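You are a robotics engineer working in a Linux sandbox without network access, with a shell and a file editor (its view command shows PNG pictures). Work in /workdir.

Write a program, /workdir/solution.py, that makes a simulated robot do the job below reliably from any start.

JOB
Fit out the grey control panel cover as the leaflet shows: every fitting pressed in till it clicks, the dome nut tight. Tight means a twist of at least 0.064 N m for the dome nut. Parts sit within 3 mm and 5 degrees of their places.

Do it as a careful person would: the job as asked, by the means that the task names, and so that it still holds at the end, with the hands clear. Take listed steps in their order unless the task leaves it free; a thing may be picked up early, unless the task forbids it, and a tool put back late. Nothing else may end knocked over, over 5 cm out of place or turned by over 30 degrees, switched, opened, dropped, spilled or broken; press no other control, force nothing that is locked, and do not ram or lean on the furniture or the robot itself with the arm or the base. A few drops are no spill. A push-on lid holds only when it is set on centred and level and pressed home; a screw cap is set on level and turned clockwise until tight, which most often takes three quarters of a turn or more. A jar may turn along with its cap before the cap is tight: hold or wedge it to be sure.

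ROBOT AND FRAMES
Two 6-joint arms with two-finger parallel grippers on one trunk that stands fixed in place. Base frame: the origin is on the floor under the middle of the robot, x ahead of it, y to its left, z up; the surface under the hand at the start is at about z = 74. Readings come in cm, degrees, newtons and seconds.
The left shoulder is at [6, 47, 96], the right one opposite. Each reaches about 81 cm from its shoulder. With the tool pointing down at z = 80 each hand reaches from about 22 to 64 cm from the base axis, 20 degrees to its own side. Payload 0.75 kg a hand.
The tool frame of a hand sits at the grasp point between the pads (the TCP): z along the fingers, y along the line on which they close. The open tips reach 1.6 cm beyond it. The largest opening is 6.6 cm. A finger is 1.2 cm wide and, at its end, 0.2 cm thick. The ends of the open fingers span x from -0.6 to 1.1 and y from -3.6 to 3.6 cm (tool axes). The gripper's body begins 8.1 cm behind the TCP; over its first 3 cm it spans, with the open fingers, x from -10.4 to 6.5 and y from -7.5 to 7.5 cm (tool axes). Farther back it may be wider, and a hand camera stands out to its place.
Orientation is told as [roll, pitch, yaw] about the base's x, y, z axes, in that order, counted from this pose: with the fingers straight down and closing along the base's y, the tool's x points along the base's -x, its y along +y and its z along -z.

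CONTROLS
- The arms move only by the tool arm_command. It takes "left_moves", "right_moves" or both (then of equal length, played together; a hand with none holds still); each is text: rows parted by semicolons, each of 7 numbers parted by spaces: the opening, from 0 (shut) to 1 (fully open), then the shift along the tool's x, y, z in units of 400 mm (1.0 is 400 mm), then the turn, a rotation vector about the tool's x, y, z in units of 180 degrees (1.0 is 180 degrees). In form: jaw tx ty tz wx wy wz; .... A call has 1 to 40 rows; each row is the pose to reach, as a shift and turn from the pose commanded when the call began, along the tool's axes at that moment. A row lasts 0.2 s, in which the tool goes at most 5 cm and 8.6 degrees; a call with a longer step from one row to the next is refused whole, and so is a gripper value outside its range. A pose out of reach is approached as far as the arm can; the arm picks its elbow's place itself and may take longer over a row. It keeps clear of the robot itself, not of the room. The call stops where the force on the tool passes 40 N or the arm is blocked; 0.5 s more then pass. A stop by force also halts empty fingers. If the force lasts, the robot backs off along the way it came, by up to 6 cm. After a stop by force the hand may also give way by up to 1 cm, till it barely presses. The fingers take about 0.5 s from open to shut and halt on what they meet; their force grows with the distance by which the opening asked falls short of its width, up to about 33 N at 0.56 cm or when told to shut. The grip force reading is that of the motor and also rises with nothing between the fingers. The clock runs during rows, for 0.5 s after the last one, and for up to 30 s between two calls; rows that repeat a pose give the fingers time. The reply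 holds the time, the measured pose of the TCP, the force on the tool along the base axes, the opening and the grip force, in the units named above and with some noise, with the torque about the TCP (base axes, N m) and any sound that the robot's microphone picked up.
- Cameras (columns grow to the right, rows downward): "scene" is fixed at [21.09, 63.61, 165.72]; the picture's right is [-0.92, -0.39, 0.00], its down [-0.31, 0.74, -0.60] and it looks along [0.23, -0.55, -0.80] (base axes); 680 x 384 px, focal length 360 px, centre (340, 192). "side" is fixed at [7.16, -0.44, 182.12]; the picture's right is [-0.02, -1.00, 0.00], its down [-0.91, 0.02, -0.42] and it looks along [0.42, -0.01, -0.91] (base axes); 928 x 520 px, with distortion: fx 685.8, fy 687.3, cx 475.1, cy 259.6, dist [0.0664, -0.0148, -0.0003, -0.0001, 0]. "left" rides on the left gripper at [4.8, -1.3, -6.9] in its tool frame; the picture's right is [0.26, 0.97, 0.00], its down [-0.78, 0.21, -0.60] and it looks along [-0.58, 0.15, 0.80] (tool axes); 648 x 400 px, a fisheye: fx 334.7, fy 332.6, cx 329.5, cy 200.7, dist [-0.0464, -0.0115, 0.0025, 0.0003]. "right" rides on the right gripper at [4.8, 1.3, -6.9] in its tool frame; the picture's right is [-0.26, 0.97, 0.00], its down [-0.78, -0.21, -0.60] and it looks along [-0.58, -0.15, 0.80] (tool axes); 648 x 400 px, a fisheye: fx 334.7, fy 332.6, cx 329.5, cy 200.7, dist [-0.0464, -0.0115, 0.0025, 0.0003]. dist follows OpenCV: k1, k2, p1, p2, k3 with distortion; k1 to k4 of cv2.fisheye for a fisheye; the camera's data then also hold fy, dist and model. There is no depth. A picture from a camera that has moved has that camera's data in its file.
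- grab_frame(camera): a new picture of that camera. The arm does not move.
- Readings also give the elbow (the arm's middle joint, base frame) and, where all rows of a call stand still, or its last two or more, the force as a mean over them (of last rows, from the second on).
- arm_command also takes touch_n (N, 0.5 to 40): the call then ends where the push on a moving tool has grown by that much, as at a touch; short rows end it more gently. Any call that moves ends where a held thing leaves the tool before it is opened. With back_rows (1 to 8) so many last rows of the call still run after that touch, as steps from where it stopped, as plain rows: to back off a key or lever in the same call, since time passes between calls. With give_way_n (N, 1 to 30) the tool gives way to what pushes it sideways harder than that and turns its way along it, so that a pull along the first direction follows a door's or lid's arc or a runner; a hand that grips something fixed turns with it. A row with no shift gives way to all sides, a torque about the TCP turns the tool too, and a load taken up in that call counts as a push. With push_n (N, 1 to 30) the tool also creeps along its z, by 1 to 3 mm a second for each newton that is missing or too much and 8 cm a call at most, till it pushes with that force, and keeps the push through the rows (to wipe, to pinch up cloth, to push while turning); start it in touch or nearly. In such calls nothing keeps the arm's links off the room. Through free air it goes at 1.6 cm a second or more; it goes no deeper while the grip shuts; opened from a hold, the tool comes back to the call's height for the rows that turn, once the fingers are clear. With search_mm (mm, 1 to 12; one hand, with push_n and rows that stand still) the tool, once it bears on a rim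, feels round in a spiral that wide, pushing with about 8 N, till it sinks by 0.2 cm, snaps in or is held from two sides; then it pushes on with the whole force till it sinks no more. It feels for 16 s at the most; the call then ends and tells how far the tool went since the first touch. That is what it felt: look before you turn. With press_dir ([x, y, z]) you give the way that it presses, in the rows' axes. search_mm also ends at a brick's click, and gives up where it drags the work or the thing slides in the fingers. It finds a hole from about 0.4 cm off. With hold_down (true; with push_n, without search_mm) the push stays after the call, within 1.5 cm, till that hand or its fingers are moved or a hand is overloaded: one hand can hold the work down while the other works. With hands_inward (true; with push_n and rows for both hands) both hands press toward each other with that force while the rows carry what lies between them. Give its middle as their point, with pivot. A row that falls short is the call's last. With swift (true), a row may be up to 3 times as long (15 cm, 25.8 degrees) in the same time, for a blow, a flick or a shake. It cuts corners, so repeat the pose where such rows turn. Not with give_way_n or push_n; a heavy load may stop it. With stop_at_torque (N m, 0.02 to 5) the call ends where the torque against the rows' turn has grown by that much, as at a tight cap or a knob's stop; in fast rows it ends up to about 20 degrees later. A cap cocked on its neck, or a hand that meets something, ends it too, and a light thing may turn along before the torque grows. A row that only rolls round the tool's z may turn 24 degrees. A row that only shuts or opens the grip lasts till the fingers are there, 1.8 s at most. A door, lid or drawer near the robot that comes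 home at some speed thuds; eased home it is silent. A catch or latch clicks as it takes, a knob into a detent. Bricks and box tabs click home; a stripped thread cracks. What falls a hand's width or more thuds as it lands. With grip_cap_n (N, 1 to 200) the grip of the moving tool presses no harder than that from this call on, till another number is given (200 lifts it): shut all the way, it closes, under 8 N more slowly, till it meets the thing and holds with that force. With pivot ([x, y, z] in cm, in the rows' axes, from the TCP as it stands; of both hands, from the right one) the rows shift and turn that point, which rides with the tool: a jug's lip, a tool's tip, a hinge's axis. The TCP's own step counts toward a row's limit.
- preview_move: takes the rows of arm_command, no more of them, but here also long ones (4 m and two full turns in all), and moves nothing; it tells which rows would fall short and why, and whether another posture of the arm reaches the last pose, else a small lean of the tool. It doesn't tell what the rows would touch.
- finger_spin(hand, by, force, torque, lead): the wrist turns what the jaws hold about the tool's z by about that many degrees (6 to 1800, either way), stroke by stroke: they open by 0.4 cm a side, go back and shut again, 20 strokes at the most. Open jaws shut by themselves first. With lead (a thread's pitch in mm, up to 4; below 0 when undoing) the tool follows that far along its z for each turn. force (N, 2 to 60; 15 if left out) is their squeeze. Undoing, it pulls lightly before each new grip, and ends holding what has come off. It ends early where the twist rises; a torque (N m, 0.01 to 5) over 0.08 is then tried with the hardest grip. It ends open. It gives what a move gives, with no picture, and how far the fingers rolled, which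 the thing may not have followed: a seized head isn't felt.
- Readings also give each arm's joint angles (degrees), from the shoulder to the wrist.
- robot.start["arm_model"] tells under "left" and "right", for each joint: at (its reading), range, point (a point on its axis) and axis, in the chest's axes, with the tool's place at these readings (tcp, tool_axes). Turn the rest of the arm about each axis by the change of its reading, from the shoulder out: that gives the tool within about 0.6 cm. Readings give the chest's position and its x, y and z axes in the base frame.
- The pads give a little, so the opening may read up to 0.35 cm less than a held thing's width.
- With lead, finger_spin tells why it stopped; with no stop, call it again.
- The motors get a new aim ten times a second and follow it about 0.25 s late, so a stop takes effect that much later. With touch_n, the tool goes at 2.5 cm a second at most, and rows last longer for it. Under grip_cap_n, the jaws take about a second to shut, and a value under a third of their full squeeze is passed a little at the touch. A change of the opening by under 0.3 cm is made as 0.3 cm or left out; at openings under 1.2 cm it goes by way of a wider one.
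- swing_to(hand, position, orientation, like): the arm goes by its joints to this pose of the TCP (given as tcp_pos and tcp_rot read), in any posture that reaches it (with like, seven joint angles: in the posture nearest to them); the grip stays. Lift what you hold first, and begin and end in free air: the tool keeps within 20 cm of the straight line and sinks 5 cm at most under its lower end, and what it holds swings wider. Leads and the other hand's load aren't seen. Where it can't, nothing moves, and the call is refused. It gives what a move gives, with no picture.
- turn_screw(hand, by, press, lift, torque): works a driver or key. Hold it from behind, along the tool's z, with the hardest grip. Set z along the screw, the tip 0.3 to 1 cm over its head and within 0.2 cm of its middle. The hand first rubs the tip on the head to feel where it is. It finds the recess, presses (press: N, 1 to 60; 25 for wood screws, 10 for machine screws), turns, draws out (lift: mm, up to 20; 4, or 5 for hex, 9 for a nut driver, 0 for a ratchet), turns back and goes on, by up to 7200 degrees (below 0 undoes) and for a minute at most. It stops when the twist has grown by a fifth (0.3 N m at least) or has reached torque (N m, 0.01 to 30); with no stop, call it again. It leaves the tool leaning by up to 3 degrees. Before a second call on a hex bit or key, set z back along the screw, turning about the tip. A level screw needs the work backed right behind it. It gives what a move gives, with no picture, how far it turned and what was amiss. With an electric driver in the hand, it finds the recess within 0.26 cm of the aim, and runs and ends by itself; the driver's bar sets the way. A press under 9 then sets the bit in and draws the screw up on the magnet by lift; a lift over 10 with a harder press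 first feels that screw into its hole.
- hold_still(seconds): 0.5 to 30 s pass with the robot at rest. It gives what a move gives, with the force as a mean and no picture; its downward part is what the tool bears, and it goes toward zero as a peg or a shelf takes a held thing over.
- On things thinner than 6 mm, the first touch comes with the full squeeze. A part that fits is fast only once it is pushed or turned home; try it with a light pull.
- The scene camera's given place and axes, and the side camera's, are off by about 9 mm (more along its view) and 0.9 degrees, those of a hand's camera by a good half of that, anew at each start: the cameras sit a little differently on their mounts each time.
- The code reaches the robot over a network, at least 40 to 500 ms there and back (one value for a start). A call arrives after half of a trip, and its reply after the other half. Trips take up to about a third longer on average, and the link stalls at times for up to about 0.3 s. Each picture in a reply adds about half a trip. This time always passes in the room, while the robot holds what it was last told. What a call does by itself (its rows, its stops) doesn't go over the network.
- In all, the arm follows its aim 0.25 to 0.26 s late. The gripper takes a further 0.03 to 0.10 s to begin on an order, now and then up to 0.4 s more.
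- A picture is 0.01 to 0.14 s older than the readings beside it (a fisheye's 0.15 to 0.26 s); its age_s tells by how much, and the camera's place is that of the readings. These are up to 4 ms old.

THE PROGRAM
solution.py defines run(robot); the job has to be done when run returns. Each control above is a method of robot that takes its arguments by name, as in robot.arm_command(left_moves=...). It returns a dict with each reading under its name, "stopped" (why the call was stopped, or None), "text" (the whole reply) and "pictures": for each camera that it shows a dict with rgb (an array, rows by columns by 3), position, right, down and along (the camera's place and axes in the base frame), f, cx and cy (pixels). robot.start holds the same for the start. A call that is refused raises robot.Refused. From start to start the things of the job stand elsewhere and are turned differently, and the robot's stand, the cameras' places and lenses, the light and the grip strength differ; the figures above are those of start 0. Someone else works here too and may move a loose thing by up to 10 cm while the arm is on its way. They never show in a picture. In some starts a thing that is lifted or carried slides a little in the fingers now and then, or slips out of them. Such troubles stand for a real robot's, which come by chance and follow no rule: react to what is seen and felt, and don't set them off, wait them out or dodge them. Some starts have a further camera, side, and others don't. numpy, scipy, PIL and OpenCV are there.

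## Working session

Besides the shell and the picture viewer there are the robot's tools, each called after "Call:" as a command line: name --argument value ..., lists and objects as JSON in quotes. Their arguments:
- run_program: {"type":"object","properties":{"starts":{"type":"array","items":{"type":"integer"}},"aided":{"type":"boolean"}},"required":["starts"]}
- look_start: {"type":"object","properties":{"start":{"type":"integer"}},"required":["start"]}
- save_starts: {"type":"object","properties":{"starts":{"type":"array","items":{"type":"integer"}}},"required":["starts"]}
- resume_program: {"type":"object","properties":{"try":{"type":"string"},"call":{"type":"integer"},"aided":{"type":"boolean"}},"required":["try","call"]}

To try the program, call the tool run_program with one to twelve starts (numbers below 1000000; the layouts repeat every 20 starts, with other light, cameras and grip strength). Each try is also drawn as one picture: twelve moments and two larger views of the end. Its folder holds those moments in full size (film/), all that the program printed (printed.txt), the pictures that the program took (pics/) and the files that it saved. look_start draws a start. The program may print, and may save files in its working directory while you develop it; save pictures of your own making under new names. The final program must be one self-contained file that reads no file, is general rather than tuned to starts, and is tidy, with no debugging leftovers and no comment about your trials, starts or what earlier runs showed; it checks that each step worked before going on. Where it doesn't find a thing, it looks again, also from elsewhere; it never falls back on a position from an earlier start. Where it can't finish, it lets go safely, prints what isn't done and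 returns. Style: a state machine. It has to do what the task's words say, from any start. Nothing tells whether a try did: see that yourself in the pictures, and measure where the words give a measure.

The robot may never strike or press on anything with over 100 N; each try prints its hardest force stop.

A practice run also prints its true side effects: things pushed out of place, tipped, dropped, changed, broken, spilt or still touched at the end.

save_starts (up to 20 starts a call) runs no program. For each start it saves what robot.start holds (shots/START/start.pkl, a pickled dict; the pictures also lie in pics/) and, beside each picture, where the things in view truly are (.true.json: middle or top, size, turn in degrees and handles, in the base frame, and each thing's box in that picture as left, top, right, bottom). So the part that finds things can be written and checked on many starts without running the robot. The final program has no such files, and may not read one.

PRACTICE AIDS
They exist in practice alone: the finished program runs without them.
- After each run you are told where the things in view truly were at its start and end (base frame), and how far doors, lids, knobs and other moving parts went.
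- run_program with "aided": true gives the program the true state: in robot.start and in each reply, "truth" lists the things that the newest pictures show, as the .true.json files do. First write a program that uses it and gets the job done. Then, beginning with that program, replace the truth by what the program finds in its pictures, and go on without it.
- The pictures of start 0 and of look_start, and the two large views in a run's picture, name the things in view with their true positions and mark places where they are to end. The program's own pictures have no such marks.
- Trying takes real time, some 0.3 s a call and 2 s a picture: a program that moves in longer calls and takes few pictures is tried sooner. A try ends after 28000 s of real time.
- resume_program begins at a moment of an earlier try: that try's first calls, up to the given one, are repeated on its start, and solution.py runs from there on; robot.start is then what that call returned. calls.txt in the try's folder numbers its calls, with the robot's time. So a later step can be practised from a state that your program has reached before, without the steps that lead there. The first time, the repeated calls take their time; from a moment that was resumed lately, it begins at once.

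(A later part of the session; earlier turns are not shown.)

```bash
cd /workdir; cat src/a_geom.py src/b_*.py src/c_*.py
```

```text
# ---------------------------------------------------------------- geometry
# Poses are 4 x 4 matrices; lengths are in cm and angles in degrees.

DOWN = np.diag([-1.0, 1.0, -1.0])           # tool axes at roll = pitch = yaw = 0


def turn(axis, angle):
    """Rotation matrix about the x (0), y (1) or z (2) axis."""
    c, s = math.cos(math.radians(angle)), math.sin(math.radians(angle))
    i, j = (axis + 1) % 3, (axis + 2) % 3
    m = np.eye(3)
    m[i, i], m[i, j], m[j, i], m[j, j] = c, -s, s, c
    return m


def frame(rotation=None, origin=(0.0, 0.0, 0.0)):
    m = np.eye(4)
    if rotation is not None:
        m[:3, :3] = rotation
    m[:3, 3] = origin
    return m


def shift(x=0.0, y=0.0, z=0.0):
    return frame(None, (x, y, z))


def level(x, y, z, yaw=0.0):
    return frame(turn(2, yaw), (x, y, z))


def inverse(m):
    return frame(m[:3, :3].T, -m[:3, :3].T @ m[:3, 3])


def apply(m, points):
    return np.asarray(points, float) @ m[:3, :3].T + m[:3, 3]


def to_twist(m):
    """Shift and rotation vector of a pose, as six numbers."""
    return np.r_[m[:3, 3], Rotation.from_matrix(m[:3, :3]).as_rotvec(degrees=True)]


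def from_twist(twist):
    return frame(Rotation.from_rotvec(twist[3:], degrees=True).as_matrix(), twist[:3])


def yaw_of(m):
    return math.degrees(math.atan2(m[1, 0] - m[0, 1], m[0, 0] + m[1, 1]))


def tilt_of(m):
    return math.degrees(math.acos(min(1.0, max(-1.0, m[2, 2]))))


def wrap(angle, period=360.0):
    return (angle + period / 2) % period - period / 2


def leaning(heading, lean, tip):
    """Tool pose with the fingers' ends at `tip`. The camera's side of the hand
    faces `heading`, and the fingers slant that way by `lean`."""
    axes = turn(2, heading) @ turn(1, -lean) @ DOWN @ turn(2, 180)
    return frame(axes, np.asarray(tip, float) - axes @ FINGERTIP)


def between(a, b, fraction):
    """The pose that lies part of the way from a to b."""
    axes = a[:3, :3] @ from_twist(to_twist(inverse(a) @ b) * fraction)[:3, :3]
    return frame(axes, a[:3, 3] + (b[:3, 3] - a[:3, 3]) * fraction)


def crossing(lines):
    """The point nearest to lines that are each given by two points."""
    across = [np.eye(3) - np.outer(b - a, b - a) / ((b - a) @ (b - a)) for a, b in lines]
    return np.linalg.solve(sum(across), sum(m @ a for m, (a, _) in zip(across, lines)))


# The joints, from the shoulder out: waist, upper arm, elbow, forearm roll, wrist pitch, wrist roll.
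UPPER_ARM, FOREARM, HAND = 30.594, 30.0, 19.974
SHOULDER = {"left": np.array([6.0, 47.0, 96.0]), "right": np.array([6.0, -47.0, 96.0])}
WRIST_TO_TOOL = np.array([[0.0, 0, 1], [0, 1, 0], [-1, 0, 0]])


def forward(side, q):
    upper = turn(2, q[0]) @ turn(1, q[1])
    fore = upper @ turn(1, q[2])
    hand = fore @ turn(0, q[3]) @ turn(1, q[4]) @ turn(0, q[5])
    return frame(hand @ WRIST_TO_TOOL,
                 SHOULDER[side] + UPPER_ARM * upper[:, 0] + FOREARM * fore[:, 0] + HAND * hand[:, 0])


def stretch(side, pose):
    """Distance from the shoulder to the wrist."""
    return np.linalg.norm(pose[:3, 3] - HAND * pose[:3, 2] - SHOULDER[side])


def backward(side, pose):
    """Joint angles for a tool pose, with the elbow up and the wrist bent down."""
    wrist = pose[:3, 3] - HAND * pose[:3, 2] - SHOULDER[side]
    distance = np.linalg.norm(wrist)
    bend = math.acos(np.clip((distance ** 2 - UPPER_ARM ** 2 - FOREARM ** 2) / (2 * UPPER_ARM * FOREARM), -1, 0.995))
    rise = math.asin(wrist[2] / distance) + math.atan2(FOREARM * math.sin(bend), UPPER_ARM + FOREARM * math.cos(bend))
    arm = np.degrees([math.atan2(wrist[1], wrist[0]), -rise, bend])
    m = (turn(2, arm[0]) @ turn(1, arm[1] + arm[2])).T @ pose[:3, :3] @ WRIST_TO_TOOL.T
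    return np.r_[arm, np.degrees([math.atan2(m[1, 0], -m[2, 0]), math.acos(np.clip(m[0, 0], -1, 1)),
                                  math.atan2(m[0, 1], m[0, 2])])]


def tip_jacobian(side, q):
    """Shift of the fingers' ends for a degree of each joint (3 x 6)."""
    tips = [apply(forward(side, q + step), FINGERTIP) for step in np.vstack([np.zeros(6), 0.01 * np.eye(6)])]
    return (np.array(tips[1:]) - tips[0]).T / 0.01
# ------------------------------------------------------------------ shapes
# A fitting's frame lies in the middle of the face that it rests on, with z up
# and x as on its board. Boards and cover have theirs on their top face.

COLOURS = {
    "table": (124, 143, 116), "finger": (42, 38, 34), "cover": (215, 195, 175), "dark": (35, 22, 12),
    "board": (196, 150, 105), "board side": (99, 77, 56), "glass": (53, 71, 64), "green": (70, 143, 63),
    "black": (70, 61, 57), "black side": (38, 29, 23), "white": (283, 278, 264), "white side": (181, 154, 129),
    "steel": (185, 167, 147), "steel side": (142, 121, 100), "grey": (119, 112, 108), "grey side": (64, 56, 51),
    "orange": (265, 156, 67), "orange side": (137, 61, 11), "blue": (93, 124, 190), "blue side": (39, 43, 60),
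    "teal": (69, 166, 159), "teal side": (48, 89, 78), "yellow": (269, 211, 43), "yellow side": (170, 120, 9),
    "red": (202, 53, 41), "amber": (195, 146, 34), "chrome side": (190, 165, 140), "cover side": (128, 116, 104),
}

Patch = namedtuple("Patch", "shapes colour trust", defaults=(1.0,))


def disc(z, radius, corners=28):
    angles = np.linspace(0, 2 * np.pi, corners, endpoint=False)
    radius *= 1.004 if corners > 8 else 1.0
    return np.column_stack([radius * np.cos(angles), radius * np.sin(angles), np.full(corners, float(z))])


def oblong(z, half_x, half_y, corner=0.0):
    points = []
    for quarter, (sx, sy) in enumerate(((1, 1), (-1, 1), (-1, -1), (1, -1))):
        for a in np.linspace(0, np.pi / 2, 1 if corner == 0 else 3 if corner < 0.5 else 5) + quarter * np.pi / 2:
            points.append((sx * (half_x - corner) + corner * np.cos(a), sy * (half_y - corner) + corner * np.sin(a), z))
    return np.array(points, float)


def at_height(points, z):
    return points * (1, 1, 0) + (0, 0, z)


def block(top, base, colour, trust=1.0):
    return [Patch([np.vstack([top, at_height(top, base)])], colour + " side", 0.7 * trust), Patch([top], colour, trust)]


def pillow(half, base, top, bevel, colour):
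    """A box (two half sizes) or a cylinder (one) with rounded edges."""
    rings = []
    for angle in np.radians([0, 45, 90]):
        inset, rise = bevel * (1 - math.cos(angle)), bevel * (1 - math.sin(angle))
        sizes = [size - inset for size in half]
        rings += [disc(z, *sizes) if len(half) == 1 else oblong(z, *sizes, bevel - inset + 1e-3)
                  for z in (top - rise, base + rise)]
    return [Patch([np.vstack(rings)], colour + " side"), Patch([rings[2]], colour, 0.4)]


def dome(radius, base, shoulder, top, colour):
    rings = [disc(shoulder + (top - shoulder) * math.sin(a), radius * math.cos(a)) for a in np.radians([0, 20, 40, 60, 78])]
    return [Patch([np.vstack([disc(base, radius)] + rings)], colour)]


def bore(top, base, colour="dark"):
    return [Patch([top, at_height(top, base)], colour)]


def placed(patches, pose):
    return [p._replace(shapes=[apply(pose, s) for s in p.shapes]) for p in patches]


def lamp(colour):
    return block(disc(0.25, 1.05), 0, "chrome", 0.0)[:1] + dome(0.935, 0.26, 0.965, 1.645, colour)


LOOKS = {
    "rivet": pillow((0.8,), 0, 1.0, 0.11, "blue"),
    "grille": pillow((2.03, 2.835), 0, 1.0, 0.23, "white")
    + [Patch([oblong(1.03, 0.15, 2.19) + (0.597 * k, 0, 0)], "dark", 0.5) for k in range(-2, 3)],
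    "grommet": block(disc(1.0, 1.35), 0, "black") + [Patch([disc(1.0, 0.595)], "dark", 0.5)],
    "red lamp": lamp("red"), "yellow lamp": lamp("amber"), "green lamp": lamp("green"),
    "key": pillow((1.21, 1.61), 0, 0.99, 0.19, "black") + pillow((0.77, 1.165), 0.88, 1.37, 0.19, "orange"),
    "gland": pillow((1.31, 1.31), 0, 1.0, 0.2, "grey") + block(disc(1.84, 0.8), 1.0, "grey", 0.5)
    + [Patch([disc(1.84, 0.365)], "dark", 0.5)],
    "collar": block(disc(0.9, 2.19), 0, "yellow") + [Patch([disc(0.9, 0.935)], "yellow side")]
    + bore(disc(0.9, 0.935), -0.8),
    "bezel": block(oblong(0.98, 2.785, 4.485), 0, "black") + bore(oblong(0.98, 1.625, 3.335), -1.05, "board side"),
    "nut": [Patch([np.vstack([disc(0, 1.365, 6), disc(1.23, 1.365, 6)])], "steel side", 0.7)]
    + block(disc(1.81, 1.155), 1.23, "steel") + [Patch([disc(1.81, 0.39)], "board side")],
    "stop button": dome(1.575, 0.44, 1.5, 1.85, "red"),
    "window": pillow((2.135, 3.805), 0, 0.975, 0.22, "teal") + [Patch([oblong(1.0, 1.505, 3.21)], "glass")],
}

BOARDS = {side: placed(block(oblong(0, 12.18, 10.48, 0.8), -2, "board", 0.5), shift(-7.51, y))
          for side, y in (("left", 6.0), ("right", -6.0))}
COVER = oblong(0, 10.27, 17.3, 1.7)

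# The fittings in the leaflet's order: step, kind, board, place on it, place in the cover.
KIT = (
    (2, "rivet", "left", (-17.3, -1.0), (7.8, 14.8)), (2, "rivet", "left", (-17.5, 4.0), (-7.8, 14.8)),
    (2, "rivet", "right", (-17.3, 1.0), (7.8, -14.8)), (2, "rivet", "right", (-17.3, -4.0), (-7.8, -14.8)),
    (3, "grille", "left", (0.0, 0.0), (5.3, 9.5)), (3, "grommet", "left", (-7.0, 11.0), (0.0, 13.5)),
    (3, "grille", "right", (0.0, 0.0), (5.3, -9.5)), (3, "grommet", "right", (-7.0, -4.5), (0.0, -13.5)),
    (4, "red lamp", "right", (-7.0, 1.5), (-0.6, 4.5)), (4, "green lamp", "left", (-7.0, 4.0), (-0.6, -4.5)),
    (4, "yellow lamp", "left", (-7.0, -1.5), (-0.6, 0.0)),
    (5, "key", "left", (-12.3, -0.5), (-6.2, 2.6)), (5, "key", "right", (-12.3, 0.5), (-6.2, -2.6)),
    (6, "gland", "left", (-12.7, 6.0), (-5.2, 9.0)), (6, "bezel", "left", (0.0, 10.5), (5.3, 0.0)),
    (6, "collar", "right", (-8.0, -12.2), (-5.2, -9.0)),
    (7, "nut", "left", (-15.0, 12.2), (-5.2, 9.0)), (7, "stop button", "right", (-15.5, -11.5), (-5.2, -9.0)),
    (7, "window", "right", (0.0, -11.0), (5.3, 0.0)),
)
HOLES = {
    "rivet": disc(0, 0.405), "grille": oblong(0, 1.58, 2.43), "grommet": disc(0, 0.98), "red lamp": disc(0, 0.79),
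    "yellow lamp": disc(0, 0.79), "green lamp": disc(0, 0.79), "key": oblong(0, 0.88, 1.28),
    "gland": oblong(0, 0.925, 0.925), "bezel": oblong(0, 2.19, 3.92), "collar": disc(0, 1.38),
    "stop button": disc(0, 0.935), "window": oblong(0, 1.625, 3.2),
}


def hole(kind):
    return [Patch([HOLES[kind]], "cover side", 0.8)] + bore(HOLES[kind], -0.39)


def peg(kind, length):
    """The part of a fitting that goes into its hole."""
    rim = HOLES[kind]
    inward = np.sign(rim) if len(rim) == 4 else rim / np.linalg.norm(rim[0])
    colour = "black side" if "lamp" in kind or kind == "stop button" else LOOKS[kind][0].colour
    return [Patch([np.vstack([at_height(rim - inset * inward, z) for inset, z in (
        (0.055, 0.3), (0.055, 0.12 - length), (0.17, -length))])], colour)]


FINGERTIP = np.array([0.28, 0.0, 1.62])      # middle of the fingers' ends, in the tool's frame


def fingers(opening):
    """Both fingers in the tool's frame: a wedge, its round knuckle and its root."""
    wedge = [(x, y, 1.62) for x in (0.78, -0.22) for y in (0.0, 0.17)]
    wedge += [(1.93, 0.62, -4.09), (1.82, 2.47, -3.65), (-3.31, 0.85, -6.93), (-3.31, 2.8, -6.93),
              (1.24, 0.8, -6.13), (1.24, 2.8, -6.13)]
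    knuckle = [(1.62 + 1.08 * math.cos(a), y, -5.02 + 1.08 * math.sin(a))
               for a in np.radians([-60, -30, 0, 20, 40, 60, 80, 180]) for y in (0.75, 2.53)]
    root = [(x, y, z) for x, z in ((1.85, -6.1), (-2.1, -5.9), (-2.3, -9.0), (1.85, -8.0)) for y in (0.9, 3.5)]
    return [Patch([(np.array(points) + (0, opening / 2, 0)) * (1, side, 1)], "finger", trust)
            for side in (1, -1) for points, trust in ((wedge, 1.0), (knuckle, 0.3), (root, 0.0))]


def hand_points(opening):
    """Points on the fingers, the camera and the gripper's body that must not run into anything."""
    wedge = np.linspace([(0.78, 0.17, 1.62), (-0.22, 0.17, 1.62)], [(2.7, 2.5, -4.5), (-2.5, 2.5, -4.5)], 7)
    wedge = wedge.reshape(-1, 3) + (0, opening / 2, 0)
    body = [(x, y, -7.6) for x in (-10.6, -5, 0, 6.7) for y in (-7.5, -4, 0, 4, 7.5)]
    return np.vstack([wedge, wedge * (1, -1, 1), body, [(6.3, y, -5.9) for y in (-3, 0, 3)]])
# ------------------------------------------------------------------ vision
# A body is a list of convex patches with a pose in the camera's frame. Its
# outlines are drawn, the matching colour steps are sought across them in the
# picture, and the pose is bent until both agree.

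HIDDEN = -1                                  # label of pixels that tell nothing


class Picture:
    def __init__(self, data):
        self.data = data
        self.rgb = data["rgb"].astype(np.float32)
        self.height, self.width = self.rgb.shape[:2]
        axes = np.column_stack([data["right"], data["down"], data["along"]])
        self.pose = frame(Rotation.from_matrix(axes).as_matrix(), data["position"])
        self.fisheye = data.get("model") == "fisheye"
        self.focal = np.array([data["f"], data.get("fy", data["f"])])
        self.centre = np.array([data["cx"], data["cy"]]) - 0.5
        self.gain = np.ones(3)               # colour cast and exposure
        self._blurred = {}

    def blurred(self, sigma):
        if sigma not in self._blurred:
            self._blurred[sigma] = cv2.GaussianBlur(self.rgb, (0, 0), sigma)
        return self._blurred[sigma]

    def project(self, points):
        """Pixels of points given in the camera's frame."""
        xy, z = points[..., :2], points[..., 2]
        k = self.data.get("dist")
        if self.fisheye:
            r = np.maximum(np.hypot(xy[..., 0], xy[..., 1]), 1e-9)
            a = np.minimum(np.arctan2(r, z), 1.9)
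            a2 = a * a
            xy = xy * (a * (1 + a2 * (k[0] + a2 * (k[1] + a2 * (k[2] + a2 * k[3])))) / r)[..., None]
        else:
            xy = xy / np.maximum(z, 1.0)[..., None]
            if k is not None:
                r2 = np.minimum((xy * xy).sum(-1), 1.5)
                xy = xy * (1 + r2 * (k[0] + r2 * (k[1] + r2 * k[4])))[..., None]
        return self.centre + self.focal * xy

    def hidden(self, masks):
        """The pixels under the masks: polygons, each with a margin (px)."""
        covered = np.zeros((self.height, self.width), np.uint8)
        for polygon, margin in masks:
            polygon = np.round(polygon * 8).astype(np.int32)
            cv2.fillPoly(covered, [polygon], 1, shift=3)
            cv2.polylines(covered, [polygon], True, 1, 2 * margin + 1, shift=3)
        return covered > 0

    def inside(self, pixels, margin=3):
        ok = ((pixels >= margin) & (pixels <= (self.width - 1 - margin, self.height - 1 - margin))).all(-1)
        if self.fisheye:
            ok &= np.linalg.norm(pixels - self.centre, axis=-1) < 0.98 * self.focal[0]
        return ok


def sample(image, pixels):
    pixels = pixels.astype(np.float32)
    return cv2.remap(image, pixels[..., 0], pixels[..., 1], cv2.INTER_LINEAR,
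                     borderMode=cv2.BORDER_REPLICATE)


def outline(points, eye, spacing):
    """Points along the outline of a convex patch as seen from the eye, with
    the two corners and the fraction that each is interpolated from."""
< truncated lines 327-362 >
...s, beyond, trust))
                    rims[-1] += (np.column_stack([np.full(len(i), number), i, j, f]),)  # dev
                self._fill(fills, label)
        self.labels[picture.hidden(masks)] = HIDDEN
        self._find_edges(rims)

    def _fill(self, polygons, label):
        """Paints where all the polygons overlap: a bore shows its depth only
        where both of its ends line up."""
        if len(polygons) == 1:
            cv2.fillPoly(self.labels, polygons, label, shift=3)
            return
        count = np.zeros(self.labels.shape, np.uint8)
        for polygon in polygons:
            count += cv2.fillPoly(np.zeros_like(count), [polygon], 1, shift=3)
        self.labels[count == len(polygons)] = label

    def label_at(self, pixels):
        at = np.round(pixels).astype(int)
        return self.labels[at[:, 1].clip(0, self.picture.height - 1), at[:, 0].clip(0, self.picture.width - 1)]

    def _find_edges(self, rims):
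        label, _, start, beyond, trust = (np.concatenate([r[k] for r in rims]) for k in range(5))
        along = np.concatenate([np.roll(r[2], -1, 0) - r[2] for r in rims])
        middle = np.concatenate([(r[1] + np.roll(r[1], -1, 0)) / 2 for r in rims])
        centre = np.concatenate([np.broadcast_to(r[2].mean(0), r[2].shape) for r in rims])
        source = np.concatenate([r[5] for r in rims])  # dev
        pixels = start + along / 2
        length = np.linalg.norm(along, axis=1)
        normal = along[:, ::-1] * (1, -1) / np.maximum(length, 1e-6)[:, None]
        normal *= np.sign(((pixels - centre) * normal).sum(1))[:, None]
        inner, outer = self.label_at(pixels - 1.7 * normal), self.label_at(pixels + 1.7 * normal)
        self.colours = np.array([COLOURS[p.colour] for p in self.patches], np.float32)
        step = self.colours[label] - self.colours[outer]
        trust = trust * np.minimum(length / 5.0, 1.0) * ((beyond * normal).sum(1) >= 0)
        hues = np.array([p.colour.split()[0] for p in self.patches])
        distinct = (hues[label] != hues[outer]) if self.alone else np.linalg.norm(step, axis=1) > 28
        keep = ((inner == label) & (outer != label) & (outer != HIDDEN) & (outer < label) & (trust > 0)
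                & (self.label_at(pixels + 4 * normal) != HIDDEN)
                & distinct & self.picture.inside(pixels))
        self.points, self.pixels, self.normal = middle[keep], pixels[keep], normal[keep]
        self.label, self.step, self.trust = label[keep], step[keep], trust[keep]
        self.owner = np.array(self.owners)[self.label]
        self.source, self.outer = source[keep], outer[keep]  # dev

    def learn_colours(self):
        """Takes each patch's colour from the picture, shade included."""
        for label in np.unique(self.label):
            seen = self.picture.rgb[self.labels == label]
            if len(seen) > 30:
                self.colours[label] = np.median(seen, axis=0) / self.picture.gain

    def contrast(self, inner, outer, index):
        """How much the colours met just inside and outside of edge points look like those edges."""
        if self.alone:
            own = self.colours[self.label[index]][:, None]
            near, far = (np.linalg.norm(rgb - own, axis=2) for rgb in (inner, outer))
            scale = 0.5 * np.linalg.norm(own, axis=2) + 25
            return np.linalg.norm(inner - outer, axis=2) / scale / (1 + (near / (0.7 * far + 0.3 * scale)) ** 4)
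        size = np.linalg.norm(self.step[index], axis=1)[:, None]
        slope = np.einsum("nkc,nc->nk", inner - outer, self.step[index] / size)
        agree = slope / (np.linalg.norm(inner - outer, axis=2) + 3.0)
        return np.clip(slope / size, 0, None) * np.clip(agree, 0, 1) ** 2

    def seek(self, reach):
        """How far outward of each edge point the picture shows the expected
        colour step (px), and how clearly (0 to 1)."""
        offsets = np.arange(-reach - 2, reach + 2.01, 0.5)
        if not len(self.pixels):
            return np.zeros(0), np.zeros(0)
        line = self.pixels[:, None] + offsets[None, :, None] * self.normal[:, None]
        values = sample(self.picture.blurred(0.6), line) / self.picture.gain
        score = self.contrast(values[:, :-4], values[:, 4:], slice(None))
        offsets = offsets[2:-2]
        peak = (score[:, 1:-1] >= score[:, :-2]) & (score[:, 1:-1] > score[:, 2:])
        merit = np.minimum(score[:, 1:-1], 0.5) * peak * (1 - 0.5 * (offsets[1:-1] / (reach + 1)) ** 2)
        best = merit.argmax(1) + 1
        rows = np.arange(len(best))
        a, b, c = score[rows, best - 1], score[rows, best], score[rows, best + 1]
        found = offsets[best] + 0.25 * np.clip((a - c) / np.minimum(a - 2 * b + c, -1e-6), -1, 1)
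        inner, outer = values[rows, best].sum(1), values[rows, best + 4].sum(1)
        found -= 0.5 * (inner - outer) / (inner + outer + 20)        # blur makes bright faces look larger
        clarity = np.clip((b - 0.06) / 0.2, 0, 1) * (merit[rows, best - 1] > 0)
        return found, clarity

    def search(self, pivot, spread):
        """The twist about the pivot that lays the chosen edges best on the
        picture. Each small group of edge points scores every shift nearby;
        twists drawn at random, ever nearer the best, collect those scores."""
        index = np.flatnonzero(self.chosen)
        index = index[::1 + len(index) // 450]
        cell = np.floor(self.pixels[index] / 70).astype(int) @ (1, 100)
        _, group = np.unique(cell, return_inverse=True)
        member = (group == np.arange(group.max() + 1)[:, None]).astype(np.float32)
        middles = member @ self.seen[index] / member.sum(1)[:, None]
        across = [pixel_jacobian(self.picture, middles, np.array(d, float), pivot) for d in ((1, 0), (0, 1))]
        size_px = np.median(np.linalg.norm(np.hstack(across) * np.tile(spread, 2), axis=1))
        pitch = 2 if size_px < 12 else 3 if size_px < 30 else 4
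        half = int(np.clip(2.2 * size_px / pitch, 5, 22))
        image = self.picture.blurred(0.5 * pitch) / self.picture.gain.astype(np.float32)
        grid = np.arange(-half, half + 1) * pitch
        at = self.pixels[index, None] + np.stack(np.meshgrid(grid, grid), -1).reshape(-1, 2)
        span = 0.8 * pitch * self.normal[index, None]
        score = self.contrast(sample(image, at - span), sample(image, at + span), index)
        score = np.minimum(score / 0.42, 1) * self.picture.inside(at, 0)
        maps = ((member * self.trust[index]) @ score).reshape(-1, len(grid), len(grid)).astype(np.float32)
        rng = np.random.default_rng(0)
        best, rows = np.zeros((1, 6)), np.arange(len(maps))
        for blur, scatter, count in ((1.6, 1.0, 30000), (1.0, 0.35, 15000), (0.6, 0.15, 6000), (0.3, 0.06, 3000)):
            soft = np.pad([cv2.GaussianBlur(m, (0, 0), blur) for m in maps], ((0, 0), (1, 1), (1, 1)))
            twists = np.vstack([best, best[rng.integers(len(best), size=count)]
                                + rng.normal(size=(count, 6)) * scatter * np.asarray(spread)])
            u, v = ((twists @ j.T / pitch + half + 1.5).astype(int).clip(0, 2 * half + 2) for j in across)
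            total = soft[rows, v, u].sum(1) * (1 - 0.008 * ((twists / spread) ** 2).sum(1))
            best = twists[np.argsort(-total)[:40]]
        return best[0]

    def measure_gain(self):
        """Sets the picture's colour gain from its large, plain faces."""
        labels = self.labels[::6, ::6]
        plain = np.array([p.colour in ("cover", "board") for p in self.patches] + [False])[labels]
        if plain.sum() > 40:
            ratio = self.picture.rgb[::6, ::6][plain] / self.colours[labels[plain]]
            self.picture.gain = np.clip(np.median(ratio, axis=0), 0.4, 1.6)


def pixel_jacobian(picture, points, normal, pivot):
    """How far each point moves along its normal (px) for a small twist about
    the pivot frame; the points and the pivot are in the camera's frame."""
    base = picture.project(points)
    slope = np.stack([((picture.project(points + 1e-3 * axis) - base) * normal).sum(1) * 1e3
                      for axis in pivot[:3, :3].T], 1)
    local = apply(inverse(pivot), points)
    return np.hstack([slope, np.cross(local, slope) * math.pi / 180])


def fit(picture, bodies, moving, pivot, spread, masks=(), reaches=(10, 5, 3, 2), coarse=False, alone=False, focus=None):
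    """Moves the bodies numbered in `moving` as one until they match the picture.

    `spread` is how far they are thought to be off, as a twist about `pivot`; edges near
    the point `focus` count most. Returns the motion (camera frame), the covariance of that
    twist and the final drawing, whose `score` is the share of their edges that was confirmed.
    """
    motion, weight = np.eye(4), np.diag(1 / np.asarray(spread, float) ** 2)
    information = weight

    def draw():
        moved = [(p, motion @ pose if i in moving else pose) for i, (p, pose) in enumerate(bodies)]
        result = Drawing(picture, moved, masks, alone)
        if alone:
            result.learn_colours()
        result.chosen = np.isin(result.owner, moving)
        poses = np.array([pose for _, pose in moved])[result.owner]
        result.seen = np.einsum("nij,nj->ni", poses[:, :3, :3], result.points) + poses[:, :3, 3]
        return result

    def solve(jacobian, offset, trust, scale):
        prior = to_twist(inverse(pivot) @ motion @ pivot)
        twist = np.zeros(6)
        for soften in (4.0, 2.0, 1.0, 1.0):
            w = trust / (1 + ((offset - jacobian @ twist) / (scale * soften)) ** 2) ** 2
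            normal_matrix = (jacobian.T * w) @ jacobian / 4.0 + weight
            twist = np.linalg.solve(normal_matrix, (jacobian.T * w) @ offset / 4.0 - weight @ prior)
        return pivot @ from_twist(prior + twist) @ inverse(pivot), normal_matrix

    drawing = draw()
    drawing.measure_gain()
    if coarse and drawing.chosen.sum() > 8:
        motion = pivot @ from_twist(drawing.search(pivot, spread)) @ inverse(pivot)
        drawing = draw()
        drawing.measure_gain()
    for reach in reaches:
        use = drawing.chosen
        if use.sum() > 5:
            offset, clarity = drawing.seek(reach)
            if focus is not None:
                clarity *= 0.25 + 3.0 / (1 + (np.linalg.norm(drawing.seen - focus, axis=1) / 3.0) ** 3)
            jacobian = pixel_jacobian(picture, drawing.seen[use], drawing.normal[use], pivot)
            motion, information = solve(jacobian, offset[use], (drawing.trust * clarity)[use], 0.7 + 0.25 * reach)
            drawing = draw()
    drawing.offset, drawing.clarity = drawing.seek(3)
    drawing.matched = (np.abs(drawing.offset) < 1.6) & (drawing.clarity > 0.3)
    trust = drawing.trust * drawing.chosen
    drawing.score = (trust * drawing.matched).sum() / (trust.sum() + 1.0)
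    return motion, np.linalg.inv(information), drawing


def silhouettes(picture, patches, pose, margin):
    """Masks that hide a body, given in the camera's frame, from a fit."""
    masks = []
    for patch in patches:
        points = apply(pose, patch.shapes[0])
        i, j, f = outline(points, np.zeros(3), 0.03)
        masks.append((picture.project(points[i] + (points[j] - points[i]) * f[:, None]), margin))
    return masks


def tint(rgb):
    """Hue and brightness, scaled so that a step of 1 is a clear difference."""
    rgb = np.maximum(rgb, 0) + 6.0
    total = rgb.sum(-1, keepdims=True)
    return np.concatenate([rgb / total / 0.05, np.log(total) / 0.45], -1).astype(np.float32)


def slants(image, faint):
    """The direction of the edges in an image, as cosine and sine of twice their angle; zero where it is plain."""
    down, across = np.gradient(image, axis=(0, 1))
    strength = (down ** 2 + across ** 2).sum(-1) + 3 * faint ** 2
    return [(down ** 2 - across ** 2).sum(-1) / strength, (2 * down * across).sum(-1) / strength]


class TopView:
    """A picture laid on a level plane: rows run along x and columns along y."""

    def __init__(self, picture, camera, height, masks, pitch, x, y):
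        self.corner, self.pitch = np.array([x[0], y[0]], float), pitch
        xs, ys = np.meshgrid(np.arange(*x, pitch), np.arange(*y, pitch), indexing="ij")
        points = apply(inverse(camera), np.stack([xs, ys, np.full_like(xs, height)], -1))
        pixels = picture.project(points)
        hidden = picture.hidden(masks).astype(np.float32)
        self.valid = picture.inside(pixels) & (points[..., 2] > 1) & (sample(hidden, pixels) == 0)
        self.rgb = sample(picture.blurred(1.0), pixels) / picture.gain
        green = self.valid & (self.rgb[..., 1] > 1.04 * self.rgb[..., [0, 2]].max(-1))
        if green.sum() > 50 and (picture.gain == 1).all():       # the table stands in for a known colour
            self.rgb /= np.median(self.rgb[green], axis=0) / COLOURS["table"]

    def find(self, patches, yaws, radius=26.0, edges=0.0):
        """Yields the places (x, y, yaw) where a body matches, the best first, and how well (up to 1).
        Its `edges` count for the given share, its colours for the rest."""
        half = int(radius / self.pitch)
        names = sorted({p.colour for p in patches if "side" not in p.colour})
        seen = tint(self.rgb)
        evidence = [np.exp(-0.5 * ((seen - tint(np.array(COLOURS[n]))) ** 2).sum(-1) / 1.7) - 0.3 for n in names]
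        size = [cv2.getOptimalDFTSize(n + 2 * half) for n in self.valid.shape]
        spectra = [np.fft.rfft2(e * self.valid, size) for e in evidence + slants(np.log(self.rgb + 15), 0.04)]
        scores = []
        for yaw in yaws:
            labels = np.full((2 * half + 1,) * 2, -1, np.int16)
            for patch in patches:
                flat = half - apply(level(0, 0, 0, yaw), patch.shapes[0])[:, 1::-1] / self.pitch
                hull = cv2.convexHull(np.round(flat * 8).astype(np.int32))
                cv2.fillPoly(labels, [hull], names.index(patch.colour) if patch.colour in names else -1, shift=3)
            areas = [labels == i for i in range(len(names))]
            weights = np.array([1 / math.sqrt(a.sum() + 20) for a in areas])
            weights *= (1 - edges) / (0.7 * weights @ np.sum(areas, (1, 2)))
            rims = slants(cv2.GaussianBlur(np.float32(np.dstack(areas + areas)), (0, 0), 0.7), 0.2)
            kernels = [a * w for a, w in zip(areas, weights)] + [r * edges / np.hypot(*rims).sum() for r in rims]
            total = sum(s * np.fft.rfft2(k, size) for s, k in zip(spectra, kernels))
            scores.append(np.fft.irfft2(total, size)[half:half + self.valid.shape[0], half:half + self.valid.shape[1]])
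        best = np.max(scores, axis=0)
        while best.max() > 0.001:
            row, column = np.unravel_index(best.argmax(), best.shape)
            yaw = yaws[np.argmax([s[row, column] for s in scores])]
            yield (*(self.corner + self.pitch * np.array([row, column])), yaw, best[row, column])
            cv2.circle(best, (int(column), int(row)), half // 2, 0.0, -1)
```

```bash
cd /workdir; cat src/d_arms.py src/e_kit.py
```

```text
# -------------------------------------------------------------------- arms

FULL_OPENING = 6.59
CRUISE = 85.5                                # height of the fingertips on their way
SAG = np.array([0.0, -0.35, -0.15, 0.0, 0.0, 0.0])       # how far a motor's aim leads its joint at rest
PLAY = np.array([0.1, 0.85, 0.5, 0.15, 0.25, 0.15])      # and by how much more while it moves
STIFFNESS = np.array([43.0, 265.0, 227.0, 10.4, 37.0, 10.4])     # of the joints, N m per radian


class Survey:
    """A Kalman filter over the zero errors of the joints and over the places
    (x, y, z, yaw) of the two boards and the cover."""

    ZEROS = {"left": slice(0, 6), "right": slice(6, 12)}
    PLACES = {"left": slice(12, 16), "right": slice(16, 20), "cover": slice(20, 24)}
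    NOISE = np.array([0.1, 0.1, 0.1, 0.3, 0.3, 0.3])

    def __init__(self):
        self.state = np.zeros(24)
        self.covariance = np.diag(np.r_[np.tile([1.5, 1.2, 1.5, 3.0, 3.0, 2.0], 2), np.ones(12)] ** 2)

    def zero(self, side):
        return self.state[self.ZEROS[side]]

    def place(self, name):
        return level(*self.state[self.PLACES[name]])

    def locate(self, name, place, spread):
        """Forgets where a thing was and starts again from a rough place."""
        slot = self.PLACES[name]
        self.state[slot] = place
        self.covariance[slot, :] = self.covariance[:, slot] = 0.0
        self.covariance[slot, slot] = np.diag(np.square(spread))

    def _mismatch(self, state, arm, name, seen):
        """The twist about the fingertips from where a thing should be to where it was seen."""
        hand = forward(arm.side, arm.joints + state[self.ZEROS[arm.side]])
        pivot = shift(*apply(hand, FINGERTIP))
        return to_twist(inverse(pivot) @ hand @ seen @ inverse(level(*state[self.PLACES[name]])) @ pivot)

    def _slope(self, state, arm, name, seen):
        base, slope = self._mismatch(state, arm, name, seen), np.zeros((6, 24))
        for i in np.r_[self.ZEROS[arm.side], self.PLACES[name]]:
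            slope[:, i] = (self._mismatch(state + 1e-4 * np.eye(24)[i], arm, name, seen) - base) / 1e-4
        return base, slope

    def spread(self, arm, name):
        """How far a thing may be seen off its place, as a twist about the fingertips."""
        _, slope = self._slope(self.state, arm, name, inverse(arm.pose) @ self.place(name))
        return np.sqrt(np.diag(slope @ self.covariance @ slope.T) + self.NOISE ** 2)

    def loosen(self, name, distance):
        """Allows for a thing having been nudged."""
        slot = self.PLACES[name]
        self.covariance[slot, slot] += np.diag(np.square([distance, distance, 0.0, 3 * distance]))

    def surprise(self, arm, name, seen, covariance):
        """How many standard deviations lie between a sighting and what was expected."""
        mismatch, slope = self._slope(self.state, arm, name, seen)
        total = slope @ self.covariance @ slope.T + covariance + np.diag(self.NOISE ** 2)
        return math.sqrt(mismatch @ np.linalg.solve(total, mismatch))

    def update(self, arm, name, seen, covariance):
        state = self.state
        for _ in range(3):
            mismatch, slope = self._slope(state, arm, name, seen)
            total = slope @ self.covariance @ slope.T + covariance + np.diag(self.NOISE ** 2)
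            gain = self.covariance @ slope.T @ np.linalg.inv(total)
            state = self.state - gain @ (mismatch + slope @ (self.state - state))
        self.state, self.covariance = state, self.covariance - gain @ total @ gain.T


class Arm:
    """One arm. Goals are true poses: the joints' zero errors and their
    friction are allowed for on the way to the motors."""

    def __init__(self, robot, side, survey):
        self.robot, self.side, self.survey = robot, side, survey
        self.read(robot.start)
        self.aim, self.slack = self.joints + SAG, np.zeros(6)
        self.jaw = min(self.opening, FULL_OPENING)
        self.mount = None                    # the tool's pose in its camera's frame
        self.sounds = []                     # fittings snapping in and popping out

    def read(self, reply):
        axes = Rotation.from_euler("xyz", reply[self.side + "_tcp_rot"], degrees=True).as_matrix() @ DOWN
        self.reading = frame(axes, reply[self.side + "_tcp_pos"])
        self.joints = backward(self.side, self.reading)
        self.opening = reply[self.side + "_gripper_width"]
        self.force = np.array(reply.get(self.side + "_mean force", reply[self.side + "_ft_force"]))
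        self.twist = reply[self.side + "_wrist_torque"][2]

    @property
    def pose(self):
        return forward(self.side, self.joints + self.survey.zero(self.side))

    @property
    def tip(self):
        return apply(self.pose, FINGERTIP)

    def joints_for(self, pose):
        return backward(self.side, pose) - self.survey.zero(self.side)

    def send(self, aims, **options):
        """Plays the motors' aims as rows, with more rows where a step is too long."""
        path = [(self.aim, forward(self.side, self.aim))]
        for aim in aims:
            start = path[-1][0]
            step = to_twist(inverse(path[-1][1]) @ forward(self.side, aim))
            most = 22.0 if np.array_equal(aim[:5], start[:5]) else 7.8
            angle = max(np.linalg.norm(step[3:]), np.abs(aim - start).max())
            count = 1 + int(max(np.linalg.norm(step[:3]) / 4.5, angle / most))
            path += [(q, forward(self.side, q)) for q in np.linspace(start, aim, count + 1)[1:]]
        for first in range(0, len(path) - 1, 40):
            base, rows = inverse(path[first][1]), []
            for self.aim, pose in path[first + 1:first + 41]:
                twist = to_twist(base @ pose) / (40, 40, 40, 180, 180, 180)
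                rows.append(" ".join(f"{value:.6f}" for value in (self.jaw / FULL_OPENING, *twist)))
            reply = self.robot.arm_command(**{self.side + "_moves": ";".join(rows)}, **options)
            self.read(reply)
            self.sounds += [sound for sound in ("snap", "pop") if sound in reply["text"].partition("heard")[2]]
            if reply["stopped"]:
                self.aim = self.joints + SAG + PLAY * self.slack
                break
        return reply

    def follow(self, path, push=0.0):
        """Moves through a list of joint readings, leading each joint by its friction,
        and then pushes straight down with a force (N)."""
        previous, aims = self.joints, []
        for q in path:
            self.slack = np.clip(self.slack + (q - previous) / (0.03 + 0.1 * PLAY), -1, 1)
            aims.append(q + SAG + PLAY * self.slack)
            previous = q
        if push:
            aims += [aims[-1] + self.yielding((0, 0, -force)) for force in np.linspace(0, push, 4)[1:]]
        return self.send(aims + aims[-1:])

    def glide(self, path):
        """Follows a path that ends in free air, and learns from where the joints come to rest."""
        before = self.joints
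        reply = self.follow(path)
        lead = self.aim - self.joints - SAG
        stuck = np.abs(self.joints - before) < 0.1
        self.slack = np.where(stuck, np.clip(lead / PLAY, -1, 1), self.slack)
        far = np.abs(self.joints - before).max() > 8
        self.aim = self.aim - (0.8 if far else 0.4) * (lead - PLAY * self.slack)
        return reply

    def line(self, start, goal, step):
        distance = np.linalg.norm(to_twist(inverse(start) @ goal) * (1, 1, 1, 0.4, 0.4, 0.4))
        distance = max(distance, 0.35 * np.abs(backward(self.side, goal) - backward(self.side, start))[:3].max())
        return [self.joints_for(between(start, goal, f)) for f in np.linspace(0, 1, 2 + int(distance / step))[1:]]

    def move(self, goal, step=1.0):
        """Goes straight to a pose in free air."""
        return self.glide(self.line(self.pose, goal, step))

    def reach(self, goal, step=0.2):
        """Goes straight and slowly to a pose, expecting to touch something."""
        return self.follow(self.line(self.pose, goal, step))

    def lean(self, force):
        """Bears straight down with a force (N) on what the hand touches, and pushes no other way."""
        self.slack = np.zeros(6)
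        return self.send([self.joints + SAG + self.yielding((0, 0, -force))] * 2)

    def settle(self, goal, sideways, upward, tries=4):
        """Goes straight to a pose, and again until the fingertips are that near it."""
        for _ in range(tries):
            self.move(goal)
            miss = self.tip - apply(goal, FINGERTIP)
            if np.hypot(*miss[:2]) < sideways and abs(miss[2]) < upward:
                return True
        return False

    def travel(self, goal, height=CRUISE, path=()):
        """Rises, swings over by the joints and comes down on the goal from above."""
        start = forward(self.side, path[-1] + self.survey.zero(self.side)) if len(path) else self.pose
        low, high = (apply(p, FINGERTIP)[2] for p in (start, goal))
        up, over = shift(z=max(height - low, 0.0)) @ start, shift(z=max(height - high, 1.0)) @ goal
        a, b = backward(self.side, up), backward(self.side, over)
        count = 3 + int(max(np.linalg.norm(up[:3, 3] - over[:3, 3]) / 3.2, np.abs(b - a).max() / 6.0))
        swing = [forward(self.side, a + (b - a) * (f - 0.1 * math.sin(2 * math.pi * f)))
                 for f in np.linspace(0, 1, count + 1)[1:]]
        swing = [self.joints_for(shift(z=max(height - apply(p, FINGERTIP)[2], 0.0)) @ p) for p in swing]
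        down = self.line(over, goal, 1.5)
        return self.glide(list(path) + self.line(start, up, 2.0) + swing + down + down[-1:])

    def grip(self, opening, rows=2, **options):
        self.jaw = min(opening, FULL_OPENING)
        return self.send([self.aim] * rows, **options)

    def yielding(self, force):
        """How far the joints give, in degrees, when the fingertips push with a force (N)."""
        lever = tip_jacobian(self.side, self.joints) * 0.573
        return np.degrees(lever.T @ force / STIFFNESS)
# ---------------------------------------------------------------- fittings

# Half sizes where the fingers take a fitting (one for a round one), its height, the length of its peg,
# and how far from its middle two fingertips can press on it.
Size = namedtuple("Size", "half height peg rim")
SIZES = {
    "rivet": Size((0.8,), 1.0, 1.3, 0.1), "grommet": Size((1.35,), 1.0, 0.9, 0.95),
    "collar": Size((2.2,), 0.9, 0.8, 1.55), "red lamp": Size((0.95,), 1.6, 1.2, 0.35),
    "yellow lamp": Size((0.95,), 1.6, 1.2, 0.35), "green lamp": Size((0.95,), 1.6, 1.2, 0.35),
    "stop button": Size((1.6,), 1.8, 1.3, 0.5), "key": Size((1.2, 1.6), 1.3, 1.35, 0.3),
    "gland": Size((1.3, 1.3), 1.9, 1.2, 0.55), "grille": Size((2.0, 2.8), 1.0, 1.0, 0.9),
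    "bezel": Size((2.8, 4.5), 1.0, 1.0, 2.2), "window": Size((2.1, 3.75), 0.7, 1.35, 0.9),
    "nut": Size((1.25, 1.25), 1.8, 0.0, 0.0),
}
STANDS_ON = {"nut": "gland", "stop button": "collar", "window": "bezel"}
SEAT_HEIGHT = {"nut": 1.45, "stop button": 0.9, "window": 1.0}       # the nut's is at the start of its thread
TABLE, BOARD_TOP, COVER_TOP = 74.0, 76.2, 79.25
RELAY = (33.0, 3.0)                          # a free spot on the table that both hands reach
RIGHTING = (31.0, 3.0)                       # one where a hand can also lean far over
NUT_PERIOD = 45                              # the fingers sit square on the nut every so many degrees


class Fitting:
    def __init__(self, step, kind, board, pocket, hole):
        self.step, self.kind, self.size, self.looks = step, kind, SIZES[kind], LOOKS[kind]
        self.carrier, self.pose = board, shift(*pocket)      # what it is on, and where on that
        self.seat = shift(*hole, SEAT_HEIGHT.get(kind, 0.0))
        self.whole = (peg(kind, self.size.peg) if self.size.peg else []) + self.looks
        self.entry = self.size.peg or 0.4                    # how far above its seat it meets its counterpart
        self.round = len(self.size.half) == 1
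        self.play = 0.01 if self.round else 4.0              # doubt about its turn when it is loose
        self.done = self.strayed = False
        self.setbacks = self.pushes = 0

    def resting(self, rotation):
        """Its pose on a floor at height zero when it is turned so."""
        return frame(rotation, (0, 0, -min((patch.shapes[0] @ rotation[2]).min() for patch in self.whole)))

    def rests(self):
        """The ways in which it comes to rest: upright and, if it is small, on its side or on its head."""
        sides = {"key": [turn(1, 74), turn(1, 70) @ turn(2, 90)]}.get(self.kind, [turn(1, 92)])
        others = sides + [turn(1, 180)] if max(self.size.half) < 2 else []
        return [self.resting(rotation) for rotation in [np.eye(3)] + others]


def upright(pose):
    return tilt_of(pose) < 50


def lying(pose):
    return 50 <= tilt_of(pose) < 130


# The hand's heading and lean in the fitting's frame, where its tips are, how wide the thing is there, a cost.
Grasp = namedtuple("Grasp", "heading lean tip width cost")


def grasps(part):
    """The ways to take an upright fitting. A round one may be turned at will."""
    half = part.size.half
    for lean in range(-35, 41, 5):
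        height = 0.2 + 0.5 * abs(math.sin(math.radians(lean))) + (0.35 if part.kind == "stop button" else 0.0)
        if part.kind == "collar":
            for heading in range(0, 360, 10):
                yield Grasp(heading, lean, (0, 0, height), 2 * half[0], 0.0)
        elif part.round:
            yield Grasp(0, lean, (0, 0, height), 2 * half[0], 0.0)
        elif part.kind == "nut":
            for heading in np.arange(NUT_PERIOD / 2, 360, NUT_PERIOD) if lean == 0 else ():
                yield Grasp(heading, 0, turn(2, heading) @ (FINGERTIP[0], 0, 0.3), 2 * half[1], 0.0)
        elif part.kind == "bezel":
            for (heading, ahead), end in itertools.product(((0, 1), (180, -1)), (1, -1)):
                yield Grasp(heading, lean, (ahead * lean / 75, end * 3.835, height), 1.29, 0.0)
        elif part.kind == "window":
            for heading, along in itertools.product((90, 270), (0, 1.3, -1.3, 2.4, -2.4)):
                yield Grasp(heading, lean, (0, along, height), 2 * half[0], along ** 2 / 3)
        else:
            for heading, across in ((0, 1), (90, 0), (180, 1), (270, 0)):
                yield Grasp(heading, lean, (0, 0, height), 2 * half[across], 0.3 * half[across])


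def side_grasps(part):
    """The ways to take a fitting that has fallen over."""
    half = (part.size.half * 2)[:2]
    for (heading, across), lean in itertools.product(((0, 1), (90, 0), (180, 1), (270, 0)), range(48, 313, 4)):
        tip = (0, 0, 1.0 if part.kind in STANDS_ON else 0.55) - 0.25 * (turn(2, heading) @ turn(1, -lean))[:, 2]
        yield Grasp(heading, lean, tip, 2 * half[across], 0.0)


def hand_on(pose, grasp):
    return pose @ leaning(grasp.heading, grasp.lean, grasp.tip)


def strain(side, pose):
    """How awkward a tool pose is for an arm; infinite beyond its reach."""
    q, reach = backward(side, pose), stretch(side, pose)
    from_trunk = min(pose[0, 3] - back * pose[0, 2] for back in (12.0, HAND))
    if reach > 59.6 or from_trunk < 24.5 or q[4] < 12 or abs(q[5]) > 163 or abs(q[3]) > 110:
        return math.inf
    outward, lever, _ = turn(2, -q[0]) @ pose[:3, 2] * HAND
    lean = math.degrees(math.acos(-pose[2, 2]))
    return ((max(reach - 55, 0) / 2) ** 2 + (max(25 - q[4], 0) / 8) ** 2 + (lever / 5) ** 2 + (lean / 20) ** 2
            + (min(outward, 0) / 3) ** 2 + max(26.5 - from_trunk, 0) ** 2)


def turns(part, pose):
    """The turns about its own axis with which a fitting may be given a pose."""
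    period = {"gland": 90, "nut": 10, "collar": 360}.get(part.kind, 10 if part.round else 360)
    return [level(0, 0, 0, yaw) for yaw in range(0, 360, 360 if lying(pose) else period)]


Plan = namedtuple("Plan", "cost side grasp source target")


def plan_move(part, sides, source, target, free):
    """The easiest arm and grasp to take a fitting from one pose to another. `free` tells whether
    the hand has room. `source` and `target` of the plan are the turns to give those poses."""
    def holds(side, grasp, pose, choices):
        hands = [hand_on(pose @ choice, grasp) for choice in choices]
        return [(cost + (10 * hand[2, 1]) ** 2 / 3, backward(side, hand)[5], choice)
                for hand, choice in zip(hands, choices)
                if hand[2, 2] < -0.5 and (cost := strain(side, hand)) < 30 and free(pose, hand, grasp.width + 1.4)]

    best = Plan(math.inf, None, None, None, None)
    for side, grasp in itertools.product(sides, grasps(part) if upright(source) else side_grasps(part)):
        starts = holds(side, grasp, source, turns(part, source) if part.round else [np.eye(4)])
        ends = holds(side, grasp, target, turns(part, target)) if starts else []
        squint = (min(grasp.lean + 15, 0) / 7) ** 2          # the camera looks on too flatly
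        for first, second in itertools.product(starts, ends):
            cost = grasp.cost + squint + first[0] + second[0] + (abs(first[1] - second[1]) + abs(first[1])) / 200
            if cost < best.cost:
                best = Plan(cost, side, grasp, first[2], second[2])
    return best


def plan_route(part, sides, source, seat, free):
    """The first move on a fitting's easiest way to its seat, and where on the table that move
    ends (None: at the seat). It stops there to change hands, or to be stood up step by step."""
    plan, relay = Plan(math.inf, None, None, None, None), None
    standing, *fallen = (shift(z=TABLE) @ rest for rest in part.rests())
    if upright(source):
        plan = plan_move(part, sides, source, seat, free)
        near = plan.cost <= 9 or math.dist(source[:2, 3], RELAY) <= 3
        places = [] if near else [(*RELAY, 0, yaw) for yaw in range(-60, 61, 15)]
    else:
        places = [(RIGHTING[0], RIGHTING[1] + aside, 0, yaw) for aside in (0, -8, 8) for yaw in (0, 90, -90, 180)]
    for stop in (level(*place) @ standing for place in places if place[3] == 0 or not part.round):
        first = plan_move(part, sides, source, stop, free)
        if first.side is not None:
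            total = 4 + 0.4 * first.cost + plan_move(part, sides, stop, seat, free).cost
            total += max(abs(yaw_of(stop)) - 30, 0) / 5 * upright(source)
            if total < plan.cost:
                plan, relay = first._replace(cost=total), stop
    if plan.side is None and not upright(source):
        stops = [level(*RIGHTING, 0, yaw) @ rest for rest in fallen[:-1] for yaw in (90, -90)]
        plan, relay = min(((plan_move(part, sides, source, stop, free), stop) for stop in stops),
                          key=lambda route: route[0].cost)
    return plan, relay


def plan_push(part, sides, seat):
    """The easiest arm and grasp to press on a fitting with both fingertips."""
    best = Plan(math.inf, None, None, np.eye(4), np.eye(4))
    for side, heading, lean in itertools.product(sides, range(0, 360, 10), range(-35, 36, 5)):
        width = 2 * part.size.rim / (max(abs(math.sin(math.radians(heading))), 0.1) if part.kind == "bezel" else 1)
        low_corner = turn(2, heading)[:, 0] * 0.5 * math.copysign(min(abs(lean) / 10, 1), lean)
        grasp = Grasp(heading, lean, low_corner + (0, 0, part.size.height + 0.5 * abs(math.sin(math.radians(lean)))),
                      max(width - 0.2, 0.0), 0.0)
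        hand = hand_on(seat, grasp)
        cost = strain(side, hand) + (max(stretch(side, hand) - 53, 0) / 2) ** 2 + abs(backward(side, hand)[5]) / 60
        if width < 6.0 and cost < best.cost:
            best = best._replace(cost=cost, side=side, grasp=grasp)
    return best
```

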